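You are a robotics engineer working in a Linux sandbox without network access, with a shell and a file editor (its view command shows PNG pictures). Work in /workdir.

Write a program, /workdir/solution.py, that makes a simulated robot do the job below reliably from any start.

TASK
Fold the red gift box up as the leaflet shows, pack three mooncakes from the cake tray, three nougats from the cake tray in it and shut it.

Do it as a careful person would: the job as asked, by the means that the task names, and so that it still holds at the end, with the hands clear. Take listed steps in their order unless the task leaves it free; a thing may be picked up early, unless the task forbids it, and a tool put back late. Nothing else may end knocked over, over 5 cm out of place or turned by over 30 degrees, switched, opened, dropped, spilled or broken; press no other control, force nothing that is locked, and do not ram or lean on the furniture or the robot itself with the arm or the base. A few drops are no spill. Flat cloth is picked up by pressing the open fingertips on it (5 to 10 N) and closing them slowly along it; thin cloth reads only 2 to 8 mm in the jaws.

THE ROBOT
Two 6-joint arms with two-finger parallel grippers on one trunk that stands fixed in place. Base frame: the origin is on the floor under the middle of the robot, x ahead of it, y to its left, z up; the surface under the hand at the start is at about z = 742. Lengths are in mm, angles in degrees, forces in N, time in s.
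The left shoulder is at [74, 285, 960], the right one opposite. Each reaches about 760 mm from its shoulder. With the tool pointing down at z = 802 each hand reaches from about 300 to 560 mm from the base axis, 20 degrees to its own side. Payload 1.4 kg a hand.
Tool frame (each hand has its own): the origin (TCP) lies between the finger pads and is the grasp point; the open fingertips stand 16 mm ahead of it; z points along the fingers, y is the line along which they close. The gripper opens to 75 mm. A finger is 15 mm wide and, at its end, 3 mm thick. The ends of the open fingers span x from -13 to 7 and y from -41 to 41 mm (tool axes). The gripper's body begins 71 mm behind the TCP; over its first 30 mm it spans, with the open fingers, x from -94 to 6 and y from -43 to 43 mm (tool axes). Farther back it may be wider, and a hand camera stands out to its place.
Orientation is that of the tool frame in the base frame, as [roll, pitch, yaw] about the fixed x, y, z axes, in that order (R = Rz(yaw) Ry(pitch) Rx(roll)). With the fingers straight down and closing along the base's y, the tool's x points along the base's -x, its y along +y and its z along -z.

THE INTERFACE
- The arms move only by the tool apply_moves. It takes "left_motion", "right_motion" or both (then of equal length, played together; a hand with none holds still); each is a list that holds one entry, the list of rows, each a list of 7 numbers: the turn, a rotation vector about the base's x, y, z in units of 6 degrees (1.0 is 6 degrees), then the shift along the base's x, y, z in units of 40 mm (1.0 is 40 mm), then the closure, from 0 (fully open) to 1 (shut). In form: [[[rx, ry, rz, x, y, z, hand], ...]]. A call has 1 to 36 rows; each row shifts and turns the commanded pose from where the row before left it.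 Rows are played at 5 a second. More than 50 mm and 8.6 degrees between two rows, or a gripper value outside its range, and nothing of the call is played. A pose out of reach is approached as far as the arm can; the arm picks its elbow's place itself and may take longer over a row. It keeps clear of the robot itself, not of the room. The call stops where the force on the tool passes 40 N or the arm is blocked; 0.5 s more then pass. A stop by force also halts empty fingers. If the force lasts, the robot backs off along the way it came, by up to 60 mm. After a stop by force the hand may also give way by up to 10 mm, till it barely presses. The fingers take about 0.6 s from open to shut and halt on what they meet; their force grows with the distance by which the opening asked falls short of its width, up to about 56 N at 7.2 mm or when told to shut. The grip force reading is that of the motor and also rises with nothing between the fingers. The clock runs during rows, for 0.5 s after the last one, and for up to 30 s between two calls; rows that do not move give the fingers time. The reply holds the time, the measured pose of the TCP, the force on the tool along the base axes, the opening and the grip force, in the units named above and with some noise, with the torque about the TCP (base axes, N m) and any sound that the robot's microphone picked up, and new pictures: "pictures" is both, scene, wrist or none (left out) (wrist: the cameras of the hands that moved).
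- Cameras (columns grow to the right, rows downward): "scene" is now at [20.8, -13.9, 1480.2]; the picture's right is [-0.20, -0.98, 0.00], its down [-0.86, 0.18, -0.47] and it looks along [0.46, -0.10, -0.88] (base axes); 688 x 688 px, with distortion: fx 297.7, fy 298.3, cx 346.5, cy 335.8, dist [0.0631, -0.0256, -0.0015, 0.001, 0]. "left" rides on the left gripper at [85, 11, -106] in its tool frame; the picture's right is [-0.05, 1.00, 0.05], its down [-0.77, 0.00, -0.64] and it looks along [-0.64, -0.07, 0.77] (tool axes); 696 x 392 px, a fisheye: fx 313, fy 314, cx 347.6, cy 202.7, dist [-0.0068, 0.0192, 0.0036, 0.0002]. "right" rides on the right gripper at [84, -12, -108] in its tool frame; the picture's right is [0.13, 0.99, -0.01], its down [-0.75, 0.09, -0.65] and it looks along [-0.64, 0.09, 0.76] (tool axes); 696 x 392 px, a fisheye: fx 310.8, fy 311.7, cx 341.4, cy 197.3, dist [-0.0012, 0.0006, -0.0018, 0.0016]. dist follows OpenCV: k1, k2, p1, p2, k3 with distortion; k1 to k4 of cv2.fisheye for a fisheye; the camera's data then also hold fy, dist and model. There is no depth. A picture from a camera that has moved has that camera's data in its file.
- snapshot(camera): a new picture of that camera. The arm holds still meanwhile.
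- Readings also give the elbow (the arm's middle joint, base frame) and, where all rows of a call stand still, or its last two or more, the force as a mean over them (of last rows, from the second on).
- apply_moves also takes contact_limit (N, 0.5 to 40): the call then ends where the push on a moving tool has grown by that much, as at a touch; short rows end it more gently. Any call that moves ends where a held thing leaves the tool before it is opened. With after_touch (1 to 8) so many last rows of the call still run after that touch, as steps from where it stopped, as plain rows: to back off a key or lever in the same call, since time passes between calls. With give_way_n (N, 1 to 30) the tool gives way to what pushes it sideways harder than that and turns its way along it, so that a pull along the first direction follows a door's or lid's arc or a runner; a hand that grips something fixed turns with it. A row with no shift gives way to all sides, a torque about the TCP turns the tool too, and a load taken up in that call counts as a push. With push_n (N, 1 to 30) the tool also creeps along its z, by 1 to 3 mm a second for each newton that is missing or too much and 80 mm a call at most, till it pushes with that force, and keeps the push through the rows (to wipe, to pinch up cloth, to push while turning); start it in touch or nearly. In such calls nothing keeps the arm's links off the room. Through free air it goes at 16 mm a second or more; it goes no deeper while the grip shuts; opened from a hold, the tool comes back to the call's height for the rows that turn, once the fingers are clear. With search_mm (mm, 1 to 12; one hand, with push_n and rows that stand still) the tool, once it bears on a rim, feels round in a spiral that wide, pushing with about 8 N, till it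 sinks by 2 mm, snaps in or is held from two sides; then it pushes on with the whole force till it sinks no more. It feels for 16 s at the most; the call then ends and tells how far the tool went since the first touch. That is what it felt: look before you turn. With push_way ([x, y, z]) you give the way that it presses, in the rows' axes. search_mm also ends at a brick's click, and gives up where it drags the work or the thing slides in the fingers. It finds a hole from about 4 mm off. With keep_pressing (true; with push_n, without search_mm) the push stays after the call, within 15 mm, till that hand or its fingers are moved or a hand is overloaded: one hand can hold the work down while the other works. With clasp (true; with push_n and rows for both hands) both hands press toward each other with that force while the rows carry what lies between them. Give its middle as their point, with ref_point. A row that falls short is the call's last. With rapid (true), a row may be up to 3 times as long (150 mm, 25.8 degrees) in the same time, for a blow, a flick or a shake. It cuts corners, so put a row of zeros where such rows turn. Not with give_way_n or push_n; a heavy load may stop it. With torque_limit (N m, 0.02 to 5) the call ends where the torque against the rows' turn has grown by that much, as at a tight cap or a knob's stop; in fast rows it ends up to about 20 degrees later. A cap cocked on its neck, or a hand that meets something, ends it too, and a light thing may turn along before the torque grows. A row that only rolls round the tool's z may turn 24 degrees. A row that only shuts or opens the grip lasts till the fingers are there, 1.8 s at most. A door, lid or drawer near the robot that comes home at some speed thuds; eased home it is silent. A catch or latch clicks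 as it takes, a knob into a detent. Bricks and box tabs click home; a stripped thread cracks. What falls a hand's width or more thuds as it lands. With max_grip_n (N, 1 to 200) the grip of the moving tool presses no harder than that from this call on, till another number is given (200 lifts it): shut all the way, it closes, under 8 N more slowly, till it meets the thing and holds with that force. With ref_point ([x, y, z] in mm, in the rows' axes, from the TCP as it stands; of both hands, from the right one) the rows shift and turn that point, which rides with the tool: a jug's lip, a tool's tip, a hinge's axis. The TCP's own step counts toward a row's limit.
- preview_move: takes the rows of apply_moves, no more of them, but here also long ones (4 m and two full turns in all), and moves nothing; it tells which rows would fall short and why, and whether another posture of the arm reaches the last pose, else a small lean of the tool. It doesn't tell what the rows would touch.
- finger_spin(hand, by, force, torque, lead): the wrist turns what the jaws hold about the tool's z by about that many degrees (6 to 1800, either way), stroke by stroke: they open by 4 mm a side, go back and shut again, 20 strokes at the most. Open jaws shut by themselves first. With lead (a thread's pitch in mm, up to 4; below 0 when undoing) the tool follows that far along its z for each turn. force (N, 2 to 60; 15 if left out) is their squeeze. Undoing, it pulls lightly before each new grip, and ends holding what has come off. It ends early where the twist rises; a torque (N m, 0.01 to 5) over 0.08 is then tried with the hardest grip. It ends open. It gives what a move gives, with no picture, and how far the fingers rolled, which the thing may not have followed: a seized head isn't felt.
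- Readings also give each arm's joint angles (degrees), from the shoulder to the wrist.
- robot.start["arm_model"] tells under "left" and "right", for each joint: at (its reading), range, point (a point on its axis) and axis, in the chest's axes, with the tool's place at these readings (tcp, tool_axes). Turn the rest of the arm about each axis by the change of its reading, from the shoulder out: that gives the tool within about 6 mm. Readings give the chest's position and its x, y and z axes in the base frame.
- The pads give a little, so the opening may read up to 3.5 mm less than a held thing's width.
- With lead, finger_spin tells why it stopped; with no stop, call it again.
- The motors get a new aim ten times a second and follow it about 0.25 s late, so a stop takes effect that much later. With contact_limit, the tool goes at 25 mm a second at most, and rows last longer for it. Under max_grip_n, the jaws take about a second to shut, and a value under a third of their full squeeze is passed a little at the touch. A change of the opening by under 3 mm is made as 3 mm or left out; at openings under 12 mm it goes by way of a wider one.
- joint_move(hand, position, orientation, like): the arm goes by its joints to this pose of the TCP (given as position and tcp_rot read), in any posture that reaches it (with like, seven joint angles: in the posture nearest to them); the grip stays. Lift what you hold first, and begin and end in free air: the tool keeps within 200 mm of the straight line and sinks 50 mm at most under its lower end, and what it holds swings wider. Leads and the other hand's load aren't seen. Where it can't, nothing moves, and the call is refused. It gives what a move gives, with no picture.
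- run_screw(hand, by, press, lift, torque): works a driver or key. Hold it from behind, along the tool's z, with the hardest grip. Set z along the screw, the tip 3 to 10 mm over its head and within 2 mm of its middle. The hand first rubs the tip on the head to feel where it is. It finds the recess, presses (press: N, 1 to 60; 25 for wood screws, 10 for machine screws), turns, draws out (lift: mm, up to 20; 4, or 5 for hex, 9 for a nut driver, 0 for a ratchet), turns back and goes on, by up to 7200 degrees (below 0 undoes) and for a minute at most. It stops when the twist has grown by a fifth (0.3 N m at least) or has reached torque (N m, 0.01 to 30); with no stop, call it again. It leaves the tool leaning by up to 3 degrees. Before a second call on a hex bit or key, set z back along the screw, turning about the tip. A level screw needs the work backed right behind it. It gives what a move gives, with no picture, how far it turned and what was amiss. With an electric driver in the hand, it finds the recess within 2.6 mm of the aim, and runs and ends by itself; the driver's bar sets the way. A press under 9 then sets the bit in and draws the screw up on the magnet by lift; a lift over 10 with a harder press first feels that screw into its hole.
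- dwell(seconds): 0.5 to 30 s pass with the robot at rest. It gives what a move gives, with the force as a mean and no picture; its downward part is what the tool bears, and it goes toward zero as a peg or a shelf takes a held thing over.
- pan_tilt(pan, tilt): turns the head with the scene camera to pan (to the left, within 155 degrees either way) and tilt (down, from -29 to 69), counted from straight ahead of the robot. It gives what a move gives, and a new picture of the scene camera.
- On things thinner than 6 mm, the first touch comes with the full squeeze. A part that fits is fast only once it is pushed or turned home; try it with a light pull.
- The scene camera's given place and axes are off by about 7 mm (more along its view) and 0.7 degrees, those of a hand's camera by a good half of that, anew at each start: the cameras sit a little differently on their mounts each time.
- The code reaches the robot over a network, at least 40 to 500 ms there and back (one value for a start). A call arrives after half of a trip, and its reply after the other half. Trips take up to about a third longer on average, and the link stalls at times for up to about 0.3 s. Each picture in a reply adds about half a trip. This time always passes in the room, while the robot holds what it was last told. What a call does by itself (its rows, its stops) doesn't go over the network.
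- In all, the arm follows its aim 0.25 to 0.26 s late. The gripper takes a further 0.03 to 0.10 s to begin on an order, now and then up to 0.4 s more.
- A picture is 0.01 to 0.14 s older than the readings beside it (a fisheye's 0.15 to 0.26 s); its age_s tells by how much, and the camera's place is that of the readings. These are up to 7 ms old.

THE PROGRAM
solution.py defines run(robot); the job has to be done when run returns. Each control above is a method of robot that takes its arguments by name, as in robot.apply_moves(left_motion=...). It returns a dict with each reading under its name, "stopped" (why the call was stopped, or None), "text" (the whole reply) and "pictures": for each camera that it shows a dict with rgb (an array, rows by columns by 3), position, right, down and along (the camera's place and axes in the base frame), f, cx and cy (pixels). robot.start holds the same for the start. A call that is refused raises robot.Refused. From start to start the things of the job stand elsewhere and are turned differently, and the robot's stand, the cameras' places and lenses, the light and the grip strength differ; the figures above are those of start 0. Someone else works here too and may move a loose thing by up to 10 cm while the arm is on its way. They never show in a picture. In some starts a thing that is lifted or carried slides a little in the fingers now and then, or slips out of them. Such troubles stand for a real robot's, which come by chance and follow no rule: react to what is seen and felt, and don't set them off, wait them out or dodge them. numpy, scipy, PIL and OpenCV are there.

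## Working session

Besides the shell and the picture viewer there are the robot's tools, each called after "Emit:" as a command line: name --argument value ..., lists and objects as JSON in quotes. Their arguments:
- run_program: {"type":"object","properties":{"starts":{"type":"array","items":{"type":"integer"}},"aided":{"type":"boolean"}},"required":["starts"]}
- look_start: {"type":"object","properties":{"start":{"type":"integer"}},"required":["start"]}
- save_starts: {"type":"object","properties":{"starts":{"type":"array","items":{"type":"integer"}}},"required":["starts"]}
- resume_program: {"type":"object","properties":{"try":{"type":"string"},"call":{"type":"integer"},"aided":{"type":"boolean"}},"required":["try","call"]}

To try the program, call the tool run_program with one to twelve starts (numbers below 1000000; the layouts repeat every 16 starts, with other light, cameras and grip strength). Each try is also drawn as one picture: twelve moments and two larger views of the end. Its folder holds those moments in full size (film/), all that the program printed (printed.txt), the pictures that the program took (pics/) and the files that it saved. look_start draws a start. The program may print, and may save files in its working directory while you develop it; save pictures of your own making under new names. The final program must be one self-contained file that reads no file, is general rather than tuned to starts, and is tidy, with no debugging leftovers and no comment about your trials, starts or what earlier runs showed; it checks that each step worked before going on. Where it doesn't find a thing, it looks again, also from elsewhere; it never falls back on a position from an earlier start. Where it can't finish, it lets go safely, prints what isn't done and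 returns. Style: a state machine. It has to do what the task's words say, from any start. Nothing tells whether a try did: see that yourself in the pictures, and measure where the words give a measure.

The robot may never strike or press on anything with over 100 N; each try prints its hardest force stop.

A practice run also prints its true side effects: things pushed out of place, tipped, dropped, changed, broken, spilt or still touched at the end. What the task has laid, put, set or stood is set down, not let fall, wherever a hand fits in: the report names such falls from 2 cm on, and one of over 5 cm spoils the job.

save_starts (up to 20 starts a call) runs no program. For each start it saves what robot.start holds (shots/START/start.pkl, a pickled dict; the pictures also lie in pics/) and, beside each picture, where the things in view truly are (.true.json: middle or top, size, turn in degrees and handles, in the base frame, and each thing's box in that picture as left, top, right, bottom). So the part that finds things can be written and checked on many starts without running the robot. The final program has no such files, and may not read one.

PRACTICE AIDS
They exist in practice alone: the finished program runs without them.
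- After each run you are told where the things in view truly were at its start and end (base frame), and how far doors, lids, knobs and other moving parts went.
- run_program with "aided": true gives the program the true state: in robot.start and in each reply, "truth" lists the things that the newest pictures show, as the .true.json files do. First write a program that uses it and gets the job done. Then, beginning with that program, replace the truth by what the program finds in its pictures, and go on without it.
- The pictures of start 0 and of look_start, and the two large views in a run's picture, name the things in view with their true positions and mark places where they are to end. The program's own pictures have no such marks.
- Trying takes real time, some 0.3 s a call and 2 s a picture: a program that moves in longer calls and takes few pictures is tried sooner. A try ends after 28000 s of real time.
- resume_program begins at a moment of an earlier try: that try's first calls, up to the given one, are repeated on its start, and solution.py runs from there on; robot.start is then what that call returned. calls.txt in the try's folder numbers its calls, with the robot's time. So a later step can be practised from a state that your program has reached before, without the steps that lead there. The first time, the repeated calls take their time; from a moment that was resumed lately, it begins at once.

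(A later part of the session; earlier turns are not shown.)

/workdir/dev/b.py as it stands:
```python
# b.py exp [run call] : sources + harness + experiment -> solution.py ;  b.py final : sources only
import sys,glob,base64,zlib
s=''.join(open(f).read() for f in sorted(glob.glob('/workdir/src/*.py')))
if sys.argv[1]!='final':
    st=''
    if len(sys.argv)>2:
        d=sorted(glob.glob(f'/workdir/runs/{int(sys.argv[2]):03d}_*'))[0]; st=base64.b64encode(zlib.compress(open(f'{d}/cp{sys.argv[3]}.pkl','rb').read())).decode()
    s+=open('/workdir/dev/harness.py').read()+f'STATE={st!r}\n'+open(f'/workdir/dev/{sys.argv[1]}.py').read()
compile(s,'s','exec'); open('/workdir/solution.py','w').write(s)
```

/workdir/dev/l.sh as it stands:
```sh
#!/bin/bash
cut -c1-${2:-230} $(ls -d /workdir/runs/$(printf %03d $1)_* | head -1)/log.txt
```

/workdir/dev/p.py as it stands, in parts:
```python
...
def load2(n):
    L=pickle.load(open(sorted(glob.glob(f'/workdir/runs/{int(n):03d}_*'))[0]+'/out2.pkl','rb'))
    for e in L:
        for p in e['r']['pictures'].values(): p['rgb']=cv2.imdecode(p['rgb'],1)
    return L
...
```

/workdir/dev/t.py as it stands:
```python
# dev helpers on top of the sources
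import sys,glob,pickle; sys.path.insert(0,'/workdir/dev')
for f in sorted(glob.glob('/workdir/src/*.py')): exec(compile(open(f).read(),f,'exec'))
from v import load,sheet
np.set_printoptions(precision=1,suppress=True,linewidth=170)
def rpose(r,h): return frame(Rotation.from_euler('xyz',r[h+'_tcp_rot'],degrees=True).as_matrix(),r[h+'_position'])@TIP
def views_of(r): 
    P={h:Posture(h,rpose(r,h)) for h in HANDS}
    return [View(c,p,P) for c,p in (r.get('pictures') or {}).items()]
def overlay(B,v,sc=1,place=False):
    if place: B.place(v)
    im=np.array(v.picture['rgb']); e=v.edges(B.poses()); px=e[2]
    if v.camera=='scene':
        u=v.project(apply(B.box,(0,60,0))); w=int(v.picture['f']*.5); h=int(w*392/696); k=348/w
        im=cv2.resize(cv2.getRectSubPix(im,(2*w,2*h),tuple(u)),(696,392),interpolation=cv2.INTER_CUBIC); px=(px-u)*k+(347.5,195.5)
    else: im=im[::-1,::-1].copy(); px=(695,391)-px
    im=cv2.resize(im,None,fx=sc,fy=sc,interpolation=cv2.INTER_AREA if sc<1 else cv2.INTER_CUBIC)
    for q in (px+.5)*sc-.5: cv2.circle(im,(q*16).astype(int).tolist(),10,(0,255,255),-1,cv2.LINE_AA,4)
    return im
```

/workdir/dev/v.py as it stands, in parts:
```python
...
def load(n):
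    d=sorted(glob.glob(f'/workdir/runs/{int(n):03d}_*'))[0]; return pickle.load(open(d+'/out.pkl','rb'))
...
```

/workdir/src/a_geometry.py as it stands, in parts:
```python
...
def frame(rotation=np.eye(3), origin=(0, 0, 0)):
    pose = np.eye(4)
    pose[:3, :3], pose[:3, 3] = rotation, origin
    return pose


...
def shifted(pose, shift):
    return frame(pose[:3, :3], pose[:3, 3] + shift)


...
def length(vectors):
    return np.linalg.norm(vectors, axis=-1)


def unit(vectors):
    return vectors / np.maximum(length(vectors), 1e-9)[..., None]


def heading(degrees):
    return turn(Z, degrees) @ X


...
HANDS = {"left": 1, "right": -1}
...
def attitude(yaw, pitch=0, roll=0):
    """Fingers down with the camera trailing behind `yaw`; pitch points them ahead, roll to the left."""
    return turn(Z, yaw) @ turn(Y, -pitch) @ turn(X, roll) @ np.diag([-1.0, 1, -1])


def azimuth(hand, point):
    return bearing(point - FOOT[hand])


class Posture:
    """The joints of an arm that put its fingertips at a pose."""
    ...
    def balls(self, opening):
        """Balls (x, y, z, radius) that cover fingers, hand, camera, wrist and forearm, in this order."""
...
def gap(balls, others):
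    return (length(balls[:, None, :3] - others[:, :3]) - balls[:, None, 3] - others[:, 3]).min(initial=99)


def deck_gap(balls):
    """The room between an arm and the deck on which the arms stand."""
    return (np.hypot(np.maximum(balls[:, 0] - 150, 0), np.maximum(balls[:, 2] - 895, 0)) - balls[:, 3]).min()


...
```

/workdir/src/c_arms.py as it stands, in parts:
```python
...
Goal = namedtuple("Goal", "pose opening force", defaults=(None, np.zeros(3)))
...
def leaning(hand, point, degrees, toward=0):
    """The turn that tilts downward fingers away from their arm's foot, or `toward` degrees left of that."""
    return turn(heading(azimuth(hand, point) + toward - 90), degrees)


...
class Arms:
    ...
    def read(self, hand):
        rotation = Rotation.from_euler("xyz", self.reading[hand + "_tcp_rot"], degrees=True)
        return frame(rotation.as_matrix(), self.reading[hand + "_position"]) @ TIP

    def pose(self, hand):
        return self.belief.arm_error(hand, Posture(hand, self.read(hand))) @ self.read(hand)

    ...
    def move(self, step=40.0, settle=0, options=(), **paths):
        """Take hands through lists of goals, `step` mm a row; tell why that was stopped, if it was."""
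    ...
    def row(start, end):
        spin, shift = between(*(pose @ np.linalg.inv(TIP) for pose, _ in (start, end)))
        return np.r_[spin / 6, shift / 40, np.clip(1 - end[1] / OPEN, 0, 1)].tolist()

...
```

```bash
cd /workdir && dev/l.sh 25; python dev/p.py 25 28-60 -z -s 0.5
```

```text
   plan right [0, 1, 0, 12] 7 hold ((45, 50), 90, 0, 0) 2
#28 l[45.6 50.1 16.7] F(-0 -0 1) w0 r[-176.2 2.4 16.7] F(-0 0 -0) w0
#29 l[43.8 52.1 -0.8] F(2 0 19) w0
TRY 0 3 7 0 6
#30 r[-168.8 1.1 5.7] F(0 2 1) w0
#31 r[-151.9 -0.5 -0.2] F(-4 7 2) w0 rgb=(395, 136, 744, -6, 0)
#33 r[-128.1 5.3 22.3] F(-3 -5 0) w0 ls=1
#35 r[-144.9 0.9 13.6] F(4 9 -2) w0
TRY 0 3 10 0 6
#36 r[-168.2 1.0 4.8] F(-2 -8 1) w0
#37 r[-146.9 -1.0 0.1] F(-7 3 0) w0 rgb=(399, 136, 744, -6, 0) ls=0
#39 r[-119.4 3.7 20.2] F(0 1 -1) w0 ls=1
#41 r[-147.0 -2.1 12.3] F(-0 1 -3) w0
TRY 0 3 7 -2 6
#42 r[-168.1 -0.3 5.3] F(0 1 1) w0
#43 r[-148.0 -0.2 -1.6] F(-7 -4 2) w0
#45 r[-143.5 -1.4 16.3] F(-7 -4 -4) w0 rgb=(401, 135, 744, -5, 0) ls=19
#47 r[-146.4 -0.8 11.8] F(-0 -1 -1) w0 ls=3
TRY 0 3 7 0 30
#48 r[-168.2 0.6 3.4] F(1 2 0) w0
#49 r[-146.3 0.4 -0.9] F(-2 9 2) w0 ls=2
#51 r[-143.0 0.2 16.5] F(-7 -5 -4) w0 ls=19
#53 r[-146.2 0.2 10.9] F(3 8 -2) w0 ls=4
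TRY -10 3 7 0 6
#54 r[-168.7 -2.1 3.8] F(-2 -7 1) w0
#55 r[-145.8 -1.2 0.7] F(-5 1 0) w0
#57 r[-142.8 -0.8 17.7] F(-4 0 -3) w0 ls=20
#59 r[-144.8 -0.6 12.0] F(2 6 -2) w0 ls=4
TRY -20 3 7 0 6
#60 r[-162.3 -0.9 13.5] F(-2 -6 1) w0 !right hand out of reach, approached as far as the arm can: row 3 (row 3: the arm would meet the robot's body; short by 7.0 mm and 4.0 degrees)
Traceback (most recent call last):
  File "solution.py", line 904, in run
    try: main(j)
         ~~~~^^^
  File "solution.py", line 922, in main
    A.move(20,right=[E(roll,pitch,0,0,15,10),E(roll,pitch,0,0,4,10)])
    ~~~~~~^^^^^^^^^^^^^^^^^^^^^^^^^^^^^^^^^^^^^^^^^^^^^^^^^^^^^^^^^^^
  File "solution.py", line 580, in move
    raise Trouble(stopped)
<run_path>.Trouble: out of reach

== end @60 t=111
```

View /workdir/tmp/a.png

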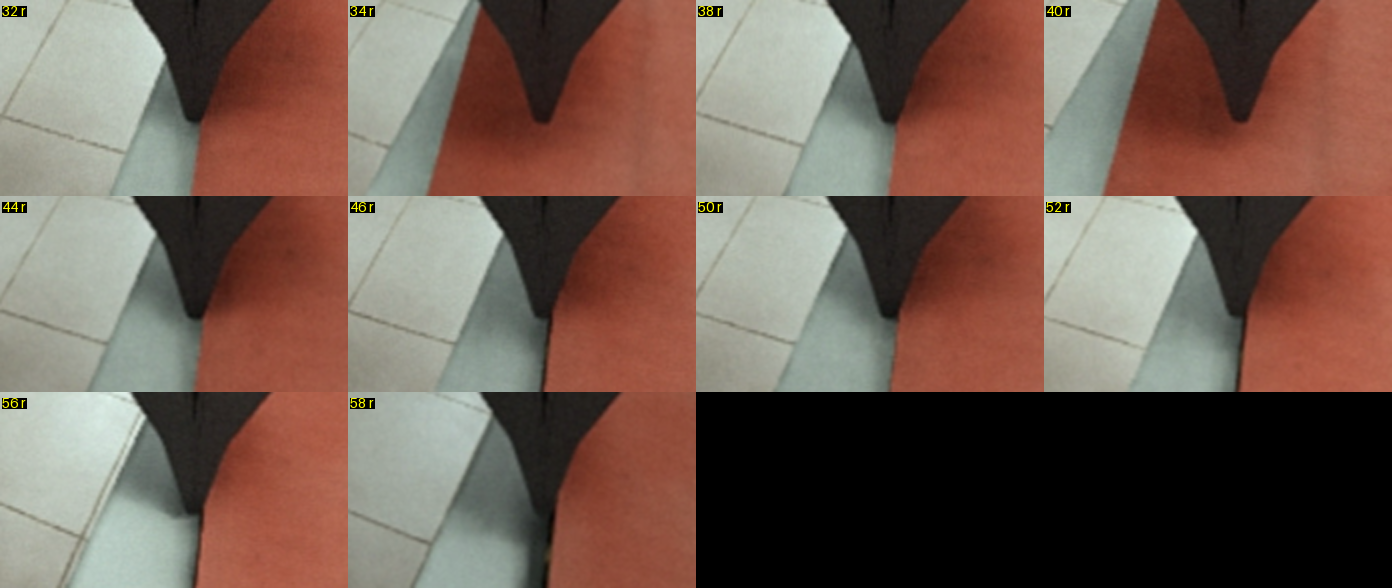

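```bash
cd /workdir
cat > tmp/q.py <<'E'
exec(open('/workdir/dev/p.py').read())
L=load2(23); e=L[-1]; print(e['r']['text'][:900])
P={h:Posture(h,rpose(e['r'],h)) for h in HANDS}
a,b=P['left'].balls(0),P['right'].balls(0)
D=length(a[:,None,:3]-b[:,:3])-a[:,None,3]-b[:,3]; print(D.min(),np.unravel_index(D.argmin(),D.shape))
L=load2(25); e=L[-1]; print(e['r']['text'][:500])
P={h:Posture(h,rpose(e['r'],h)) for h in HANDS}
b=P['right'].balls(0); print(deck_gap(b)); print(b[12:]); print(P['right'].angles)
E
python tmp/q.py; cat dev/col.py | head -40; ls runs
```

```text
time_s: 108.9
left_position: [540.2, 142.7, 841.3]
left_tcp_rot: [-178.4, -8.0, -108.6]
left_contact_force: [2.5, 0.0, 1.4]
left_torque: [0.0, 0.02, -0.05]
left_gripper_width: 0.0
left_grasp_force: 42.7
left_joint angles: [10.5, 62.0, 0.0, 44.1, 73.4, 81.8, 82.1]
left_elbow: [309.1, 254.1, 1083.8]
left hand out of reach, approached as far as the arm can: row 19 (row 19: the arm would meet the other arm; short by 12.0 mm and 4.0 degrees)
right_position: [333.8, 127.4, 845.6]
right_tcp_rot: [-172.4, 13.1, -80.3]
right_contact_force: [-4.9, -8.3, -0.6]
right_torque: [0.06, -0.01, -0.02]
right_gripper_width: 0.0
right_grasp_force: 43.3
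right_joint angles: [59.7, 52.1, 0.0, 59.6, 53.5, 87.5, -38.8]
right_elbow: [175.0, -102.9, 1122.0]
right hand out of reach, approached as far as the arm can: row 19 (row 19: the arm would meet the other arm; short by 8.0 mm and 1.0 degrees)
left joints allow 
55.6824012847938 (np.int64(25), np.int64(19))
time_s: 111.0
left_position: [447.4, 182.9, 757.1]
left_tcp_rot: [179.3, 1.6, -109.0]
left_contact_force: [-0.2, 0.0, 19.0]
left_torque: [-0.13, -0.01, 0.02]
left_gripper_width: 0.0
left_grasp_force: 42.7
left_joint angles: [11.3, 45.0, 0.0, 94.7, 40.7, 91.7, 82.3]
left_elbow: [263.0, 259.0, 1147.1]
right_position: [217.0, 165.6, 771.9]
right_tcp_rot: [-167.8, 7.6, -96.2]
right_contact_force: [-1.9, -6.3, 0.8]
right_torque: [0.01, 0.03, 0.0]
right_gripper_width: 0.0
right_grasp_force: 43.3
right
-1.325155736905728
[[ 198.4  198.   878.5   33. ]
 [ 191.7  194.8  907.5   33. ]
 [ 187.4  126.4  883.6   16. ]
 [ 182.6   68.   868.9   26. ]
 [ 184.4  191.4  939.    38. ]
 [ 173.5  148.3  931.8   45. ]
 [ 172.   142.5  968.3   38. ]
 [ 181.5  179.9 1012.1   43. ]
 [ 171.6  140.8 1026.5   43. ]
 [ 161.7  101.7 1041.    43. ]
 [ 151.8   62.7 1055.4   43. ]
 [ 141.9   23.6 1069.9   43. ]
 [ 132.   -15.5 1084.3   43. ]
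 [ 122.1  -54.5 1098.8   43. ]]
[ 75.8  62.   58.3  50.5 101.   -8.1]
exec(open('/workdir/dev/t.py').read())
import itertools
def spheres(h,pose,w=0):
    P=Posture(h,pose); y=w/2
    S=[(0,s*(y+2),-8,8) for s in(1,-1)]+[(-10,s*(y+2),-28,14) for s in(1,-1)]+[(x,s*(y+6),-55,20) for s in(1,-1) for x in(-12,-45)]+[(x,s*max(22,y+5),-80,24) for s in(1,-1) for x in(-17,-70)]+[(-46,0,-120,33),(-46,0,-150,33),(15,0,-135,12),(45,0,-135,12),(85,0,-128,26)]
    S=np.array(S,float); C=list(apply(pose,S[:,:3])); r=list(S[:,3])
    C+=[P.points[4],P.points[4]+45*P.axes[4],(P.points[3]+P.points[4])/2+40*P.axes[4],P.points[3]]; r+=[38,45,40,45]
    for t in np.linspace(0,.8,6): C.append(P.points[2]*(1-t)+P.points[3]*t+[0,0,15]); r.append(42)
    return np.array(C),np.array(r),P
def gap(a,b): return (np.linalg.norm(a[0][:,None]-b[0],axis=2)-a[1][:,None]-b[1]).min()
def plat(a):
    C,r,_=a; C=C[:-6]; r=r[:-6]; return (np.hypot(np.maximum(C[:,0]-150,0),np.maximum(abs(C[:,2]-885)-10,0))-r).min()
def bp(B,p,yaw,pitch=0,roll=0): return B@frame(attitude(yaw,pitch,roll),p)
def search(name,boxes,actor,acts,holds,lever,n=3,w=0):
    """acts: {key:[(p,yaw,pitch,roll)..]}"""
    holder='left' if actor=='right' else 'right'
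    As={k:[[spheres(actor,bp(B,*q),w) for q in v] for B in boxes] for k,v in acts.items()}
    mg=lambda L:min(min(s[2].margin,plat(s)) for s in L)
    As={k:(v,mg(sum(v,[]))) for k,v in As.items()}; best=max(m for v,m in As.values()); As={k:v for k,v in As.items() if v[1]>6}
    Hs={k:[spheres(holder,bp(B,(k[0],k[1],0),*k[2:]),75) for B in boxes] for k in holds}
    Hs={k:(v,mg(v)) for k,v in Hs.items() if mg(v)>8}
    out=[]
    for (ka,(a,ma)),(kh,(hh,mh)) in itertools.product(As.items(),Hs.items()):
        g=min(gap(s,hs) for ss,hs in zip(a,hh) for s in ss)
        out.append((min(g,30)-.3*lever(ka,kh)+.5*min(ma,15)+.3*min(mh,15)-.2*abs(kh[3]),ka,kh,round(g),round(ma),round(mh)))
    out.sort(reverse=True); print(name,actor,'best margin %.0f'%best,*[o[1:] for o in out[:n]])
002_start0
003_start0
004_start0
005_start0
006_start0
007_start0
008_start0
009_start0
010_start0
011_start0
012_start0
013_start0
014_start0
015_start0
016_start0
017_start0
018_start0
019_start0
020_start0
021_start0
022_start0
023_start0
024_start0
025_start0
```

```bash
cd /workdir && cat > dev/e5.py <<'E'
def main(j):
    A=j.arms; rng=np.random.default_rng(1); out=[]
    def rnd(h):
        while True:
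            p=np.array([rng.uniform(260,580),rng.uniform(-80,400),745+rng.choice([0,0,50,150])*rng.random()])
            T=frame(leaning(h,p,rng.uniform(0,25),rng.normal(0,70))@attitude(azimuth(h,p)+rng.uniform(-110,110)),p)
            P=Posture(h,T)
            if P.margin>6 and deck_gap(P.balls(0))>15: return T
    ok=lambda h,T:Posture(h,T).margin>6 and deck_gap(Posture(h,T).balls(0))>15
    G=lambda T:gap(*[Posture(h,T[h]).balls(0) for h in HANDS])
    A.move(settle=3,**{h:[Goal(A.pose(h),0)] for h in HANDS})
    while len(out)<700:
        T={h:rnd(h) for h in HANDS}
        if not -45<G(T)<-25 or T['left'][1,3]<T['right'][1,3]-100: continue
        h=str(rng.choice(list(HANDS))); d=heading(90*HANDS[h]+rng.uniform(-80,80))*160
        S=dict(T); S[h]=shifted(T[h],d)
        if not ok(h,S[h]) or G(S)<75: continue
        r=SPY.preview_move(**{k+'_motion':[[A.row((A.command[k],0),(S[k],0)),A.row((S[k],0),(T[k],0))]] for k in HANDS})
        out.append((h,S,T,r['text']))
    pickle.dump(out,open('col.pkl','wb'))
E
python dev/b.py e5 22 27
```

```text
(no output)
```

Emit:
resume_program --try "022_start0" --call 27

```text
start 0: the program ran to its end; ended at 225 s after 701 calls; force stops 0; side effects: none; picture: runs/026_start0/film.png
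truly, at the start (base frame, mm): red gift box middle [425.0, 126.0, 744.0], turned -20.0 degrees; mooncake middle [471.0, -344.0, 756.0], turned 10.0 degrees; red gift box inside top [425.0, 128.0, 745.0], turned -20.0 degrees; mooncake middle [358.0, -272.0, 756.0], turned 133.0 degrees; mooncake middle [450.0, -170.0, 756.0], turned 145.0 degrees; nougat middle [388.0, -363.0, 756.0], turned 123.0 degrees; nougat middle [361.0, -186.0, 756.0], turned -17.0 degrees; nougat middle [459.0, -262.0, 756.0], turned 31.0 degrees; red gift box left front ear middle [265.0, 66.0, 744.0], turned to -0.0 degrees (shut 90.0, open 0.0); cake tray middle [414.0, -260.0, 749.0], turned -167.0 degrees; red gift box wall top middle [375.0, -8.0, 744.0], turned to -0.0 degrees (shut 90.0, open 0.0); red gift box inner wall middle [364.0, -35.0, 744.0], turned to -0.0 degrees (shut 90.0, open 0.0); red gift box front wall middle [385.0, 20.0, 744.0], turned to -0.0 degrees (shut 90.0, open 0.0); red gift box left side middle [305.0, 171.0, 744.0], turned to 0.0 degrees (shut 90.0, open 0.0); red gift box right front ear middle [505.0, -24.0, 744.0], turned to 0.0 degrees (shut 90.0, open 0.0); red gift box left back ear middle [344.0, 276.0, 744.0], turned to 0.0 degrees (shut 90.0, open 0.0)
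truly, at the end (base frame, mm): red gift box middle [394.0, 136.0, 744.0], turned -6.0 degrees; mooncake middle [471.0, -344.0, 756.0], turned 10.0 degrees; red gift box inside top [395.0, 138.0, 745.0], turned -6.0 degrees; mooncake middle [358.0, -272.0, 756.0], turned 133.0 degrees; mooncake middle [450.0, -170.0, 756.0], turned 145.0 degrees; nougat middle [388.0, -363.0, 756.0], turned 123.0 degrees; nougat middle [361.0, -186.0, 756.0], turned -17.0 degrees; nougat middle [459.0, -262.0, 756.0], turned 31.0 degrees; red gift box left lid wing middle [302.0, 372.0, 744.0], turned to 0.0 degrees (shut 90.0, open 0.0); cake tray middle [414.0, -260.0, 749.0], turned -167.0 degrees; red gift box lid flap middle [430.0, 459.0, 744.0], turned to 0.0 degrees (shut 90.0, open 0.0); red gift box lid middle [419.0, 356.0, 744.0], turned to 0.0 degrees (shut 90.0, open 0.0); red gift box left back ear middle [279.0, 262.0, 744.0], turned to 0.0 degrees (shut 90.0, open 0.0); red gift box inner wall middle [375.0, -35.0, 744.0], turned to 0.0 degrees (shut 90.0, open 0.0); red gift box wall top middle [379.0, -6.0, 744.0], turned to 0.0 degrees (shut 90.0, open 0.0); red gift box left front ear middle [255.0, 38.0, 744.0], turned to 0.0 degrees (shut 90.0, open 0.0)
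truly, parts that move: red gift box left front ear turns from 90 (shut) to 0 (open) degrees: -0 at the start, -0 to -0 on the way, 0 at the end; red gift box wall top turns from 90 (shut) to 0 (open) degrees: -0 at the start, -0 to -0 on the way, 0 at the end; red gift box inner wall turns from 90 (shut) to 0 (open) degrees: -0 at the start, -0 to -0 on the way, 0 at the end; red gift box front wall turns from 90 (shut) to 0 (open) degrees: -0 at the start, -0 to -0 on the way, -0 at the end; red gift box left side turns from 90 (shut) to 0 (open) degrees: 0 at the start, 0 to 0 on the way, 0 at the end; red gift box right front ear turns from 90 (shut) to 0 (open) degrees: 0 at the start, 0 to 0 on the way, 0 at the end; red gift box left back ear turns from 90 (shut) to 0 (open) degrees: 0 at the start, 0 to 0 on the way, 0 at the end; red gift box left lid wing turns from 90 (shut) to 0 (open) degrees: 0 at the start, 0 to 0 on the way, 0 at the end
```

```bash
cd /workdir && dev/l.sh 26; python -c "
import pickle
L=pickle.load(open('runs/026_start0/col.pkl','rb'))
for h,S,T,t in L[:10]: print(h,repr(t[:420]))
"
```

```text
#28 l[-159.4 284.4 166.0] F(-1 -0 -0) w0 r[-81.1 -336.4 166.2] F(-1 0 -2) w0
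== end @728 t=61
right 'right hand would fall short: row 2 (row 2: the arm would meet the other arm; short by 97.0 mm and 0.0 degrees; another posture of the arm reaches the last pose)'
left 'left hand would fall short: row 2 (row 2: the arm would meet the other arm; short by 83.0 mm and 0.0 degrees; another posture of the arm reaches the last pose)'
right 'right hand would fall short: row 2 (row 2: the arm would meet the other arm; short by 72.0 mm and 0.0 degrees; another posture of the arm reaches the last pose)'
left 'left hand would fall short: row 2 (row 2: the arm would meet the other arm; short by 41.0 mm and 0.0 degrees; another posture of the arm reaches the last pose)'
right 'right hand would fall short: row 2 (row 2: the arm would meet the other arm; short by 72.0 mm and 0.0 degrees; another posture of the arm reaches the last pose)'
right 'right hand would fall short: row 2 (row 2: the arm would meet the other arm; short by 70.0 mm and 0.0 degrees; another posture of the arm reaches the last pose)'
right 'every row is in reach'
right 'right hand would fall short: row 2 (row 2: the arm would meet the other arm; short by 104.0 mm and 0.0 degrees; another posture of the arm reaches the last pose)'
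left 'left hand would fall short: row 2 (row 2: the arm would meet the other arm; short by 13.0 mm and 0.0 degrees; another posture of the arm reaches the last pose)'
left 'every row is in reach'
```

```bash
cd /workdir && cat > dev/colfit.py <<'E'
exec(open('/workdir/dev/t.py').read())
import re,collections
L=pickle.load(open('/workdir/runs/026_start0/col.pkl','rb'))
D=[];free=[];cnt=collections.Counter()
for h,S,T,t in L:
    m=re.match(h+r' hand would fall short: row 2 \(row 2: the arm would meet the other arm; short by ([\d.]+) mm and ([\d.]+)',t)
    if m and t.count('fall short')==1 and float(m[2])<1.5:
        d=unit(S[h][:3,3]-T[h][:3,3]); B=dict(T); B[h]=shifted(T[h],d*float(m[1])); D.append((B,h,float(m[1]))); cnt[h,'stop']+=1
    elif t.startswith('every'): free.append((T,h,0)); cnt[h,'free']+=1
    else: cnt['other']+=1
if __name__=='__main__':
  print(cnt)
  st=collections.defaultdict(list)
  for B,h,s in D:
    a,b=[Posture(k,B[k]).balls(0) for k in HANDS]
    G=length(a[:,None,:3]-b[:,:3])-a[:,None,3]-b[:,3]
    for i in np.unravel_index(G.argmin(),G.shape): st[int(i)].append(G.min())
    st['all'].append(G.min())
  for k in sorted(st,key=str): print(k,len(st[k]),np.percentile(st[k],[0,10,50,90,100]))
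E
python dev/colfit.py
```

```text
Counter({('right', 'stop'): 310, ('left', 'stop'): 289, ('left', 'free'): 54, ('right', 'free'): 45, 'other': 2})
0 6 [-8.8 -2.8 19.4 49.9 50.2]
1 5 [ 5.7  7.2 18.3 47.9 54.6]
10 276 [-38.   -4.8  21.3  45.1  64.4]
11 251 [-39.6  -8.8  22.2  47.2  66.1]
12 22 [-33.  -30.7 -23.    2.9  44.1]
13 24 [-25.5 -22.5  16.4  54.1  59.2]
14 7 [-20.9 -20.3  12.7  34.9  50.9]
15 150 [-38.  -27.6  -2.9  40.4  57.7]
16 97 [-22.9  -5.3  29.7  57.1  96.6]
17 66 [-27.9   6.1  31.7  50.   65.9]
18 6 [-19.9 -19.4  17.3  37.1  42.3]
19 80 [-20.   -2.9  34.5  54.   65.9]
2 3 [-22.4 -14.5  16.9  18.5  18.8]
20 8 [ 8.2 28.6 40.4 49.9 57. ]
21 8 [-12.8 -12.   22.9  38.7  38.9]
22 5 [-20.  -17.8 -13.1  44.3  53.3]
23 3 [ 5.5 11.2 34.4 56.4 61.9]
24 3 [42.3 50.1 81.1 93.5 96.6]
3 2 [-23.  -16.7   8.7  34.1  40.4]
4 2 [-19.2 -13.1  11.1  35.4  41.4]
5 1 [-15.6 -15.6 -15.6 -15.6 -15.6]
7 2 [-23.  -21.1 -13.4  -5.8  -3.9]
8 78 [-30.9 -13.2  15.2  43.   55.5]
9 93 [-34.  -19.7  12.   40.5  61.7]
all 599 [-39.6 -17.9  20.   48.3  96.6]
```

```bash
cd /workdir && cat > tmp/q.py <<'E'
__name__='x'
exec(open('/workdir/dev/colfit.py').read())
print(np.bincount([int(s) for _,_,s in D]))
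# link frames
def frames(h,T):
    P=Posture(h,T); foot,sh,el,kn,wr,_=P.points; ac=P.axes[1]
    F=lambda o,z:frame(np.column_stack([np.cross(ac,z),ac,z]),o)
    return np.array([T,F(wr,unit(wr-kn)),F(kn,unit(kn-el)),F(el,unit(el-sh))])
FR=np.array([[frames(k,B[k]) for k in HANDS] for B,_,_ in D]); FF=np.array([[frames(k,B[k]) for k in HANDS] for B,_,_ in free])
pickle.dump((FR,FF),open('tmp/fr.pkl','wb'))
for nm,k,p in (('tip',0,(0,0,0)),('body',0,(-46,0,-100)),('wrist',1,(0,0,0)),('kn',2,(0,0,0)),('cam',0,(85,0,-128))):
    q=FR[:,:,k]@np.r_[p,1]; print(nm,np.percentile(length(q[:,0,:3]-q[:,1,:3]),[0,1,5,10,25,50,75]))
E
python tmp/q.py; python -c "import torch" ; python -c "import jax"; nproc; free -g | head -2
```

```text
[ 0  0  0  0  2  1  2  1  1  2  3  1  2  1  2  2  2  2  3  1  6  6  2  1  3  0  1  4  3  5  7  5  4  2  4  3  5  4  4  3  3  5  2  2  8  5  5  2  3  4  6  5  6  7  5  5
  7  1  4  5 10  9 10  5 11  7  6  6  9  9  6  6 13  6  5  4  6  8  6  5  7  6  7  5 21 13 13 10  3 11 10  7  9  3  5  8 11  5  2  4  5  6  6 10  5  5  3  6  2  4  4  6
  2  4  2  2  5  2  2  3  2  0  3  0  2  3  0  1  2  1  0  1  1  1  0  0  0  0  0  0  0  0  1]
tip [ 15.8  37.7  69.5  91.5 131.1 160.9 195. ]
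body [ 50.9  77.3  96.7 107.1 121.3 139.6 162.6]
wrist [ 80.6 112.5 125.1 129.  134.9 143.2 163.7]
kn [ 91.6 104.9 126.4 132.9 141.5 154.2 172.4]
cam [ 16.9  59.5 112.  133.6 186.6 250.3 327.2]
2
               total        used        free      shared  buff/cache   available
Mem:               3           0           3           0           0           3Traceback (most recent call last):
  File "<string>", line 1, in <module>
    import torch
ModuleNotFoundError: No module named 'torch'
Traceback (most recent call last):
  File "<string>", line 1, in <module>
    import jax
ModuleNotFoundError: No module named 'jax'
```

```bash
cd /workdir && cat > tmp/q2.py <<'E'
import pickle,numpy as np
from scipy.optimize import minimize
np.set_printoptions(precision=0,suppress=True,linewidth=170)
FR,FF=pickle.load(open('tmp/fr.pkl','rb')); A=np.r_[FR,FF]; n=len(FR)
init=[(0,0,0,-10,8),(0,-20,0,-50,20),(0,-17,22,-85,24),(0,-17,-22,-85,24),(0,-70,22,-85,24),(0,-70,-22,-85,24),(0,-46,0,-120,35),(0,-46,0,-150,45),(0,85,0,-128,15),
(1,0,0,0,55),(1,30,0,0,45),(1,-30,0,0,35),(1,0,0,-37,50),(1,30,0,-37,45),(1,0,0,-74,55),(2,0,20,0,45),(2,0,-20,0,45)]+[(2,0,0,-z,50) for z in (40,80,120,160,200,250)]+[(3,0,0,-z,45) for z in (50,120)]
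I=np.array(init,float); K=I[:,0].astype(int); x0=I[:,1:].copy()
R=A[:,:,K,:3,:3]; O=A[:,:,K,:3,3]
def f(x,tau,full=False):
    x=x.reshape(-1,4); C=np.einsum('nhkij,kj->nhki',R,x[:,:3])+O
    d=C[:,0,:,None]-C[:,1,None]; l=np.linalg.norm(d,axis=3); G=l-x[:,3,None]-x[:,3]
    g0=G.min((1,2)); W=np.exp(-(G-g0[:,None,None])/tau); W/=W.sum((1,2),keepdims=True); g=g0
    if full: return g,W
    e=np.r_[g[:n],np.minimum(g[n:],0)]; c=10
    loss=(c*c*np.log1p((e/c)**2)).sum()+.1*((x-x0)**2).sum(); de=2*e/(1+(e/c)**2)
    W=W*de[:,None,None]; u=d/l[...,None]*W[...,None]
    gr=np.zeros_like(x); gr[:,3]=-W.sum((0,1))-W.sum((0,2))
    gr[:,:3]=np.einsum('nkij,nki->kj',R[:,0],u.sum(2))-np.einsum('nkij,nki->kj',R[:,1],u.sum(1))
    return loss,(gr+.2*(x-x0)).ravel()
x=x0.ravel().copy(); m=v=0
for it in range(400):
    l,g=f(x,max(.5,4-it/60)); m=.9*m+.1*g; v=.99*v+.01*g*g; x-=.7*(1-it/420)*m/(np.sqrt(v/(1-.99**(it+1)))+1e-6)
g,W=f(x,.5,True); print(np.percentile(g[:n],[0,1,5,25,50,75,95,99,100]),np.percentile(g[n:],[0,5,25,50]))
print(np.c_[K,x.reshape(-1,4),W[:n].sum((0,1))+W[:n].sum((0,2))])
E
python tmp/q2.py
```

```text
Traceback (most recent call last):
  File "/workdir/tmp/q2.py", line 22, in <module>
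    l,g=f(x,max(.5,4-it/60)); m=.9*m+.1*g; v=.99*v+.01*g*g; x-=.7*(1-it/420)*m/(np.sqrt(v/(1-.99**(it+1)))+1e-6)
        ~^^^^^^^^^^^^^^^^^^^
  File "/workdir/tmp/q2.py", line 10, in f
    x=x.reshape(-1,4); C=np.einsum('nhkij,kj->nhki',R,x[:,:3])+O
                         ~~~~~~~~~~~~~~~~~~~~~~~~~~~~~~~~~~~~~^~
ValueError: operands could not be broadcast together with shapes (698,2,25,3) (25,698,2,3) 
```

```bash
cd /workdir && sed -i 's/^R=A.*/R=A[:,:,K][...,:3,:3]; O=A[:,:,K][...,:3,3]/' tmp/q2.py && python tmp/q2.py
```

```text
[-17. -10.  -7.  -3.  -0.   3.  10.  15.  24.] [-7. -3. -0.  6.]
[[   0.    1.   -1.   -4.    1.    1.]
 [   0.  -37.   -3.  -34.   18.    6.]
 [   0.  -14.   32.  -89.   12.   19.]
 [   0.   -3.  -34.  -90.   11.   26.]
 [   0.  -94.   26.  -84.   10.   47.]
 [   0.  -83.  -39.  -99.    9.   35.]
 [   0.  -33.    2. -136.   14.    1.]
 [   0.  -39.   -6. -168.   28.   25.]
 [   0.   90.    4. -138.   10.   75.]
 [   1.    0.   -1.  -27.   39.   85.]
 [   1.   -0.    6.   16.   29.   37.]
 [   1.  -66.    3.   -1.   37.  649.]
 [   1.  -12.    2.  -38.   40.   28.]
 [   1.   25.   -2.  -51.   28.   10.]
 [   1.   -1.   -1.  -59.   46.   36.]
 [   2.   -4.   14.    5.   40.   40.]
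 [   2.   -8.  -13.   -8.   38.   34.]
 [   2.   13.    2.  -35.   36.   16.]
 [   2.  -17.    2.  -60.   38.   14.]
 [   2.  -21.   -0. -119.   30.    6.]
 [   2.  -19.   19. -179.   53.    2.]
 [   2.  -34.  -32. -214.   51.    6.]
 [   2.    0.    0. -250.   50.    0.]
 [   3.    0.   -0.  -50.   45.    0.]
 [   3.    0.   -0. -120.   45.    0.]]
```

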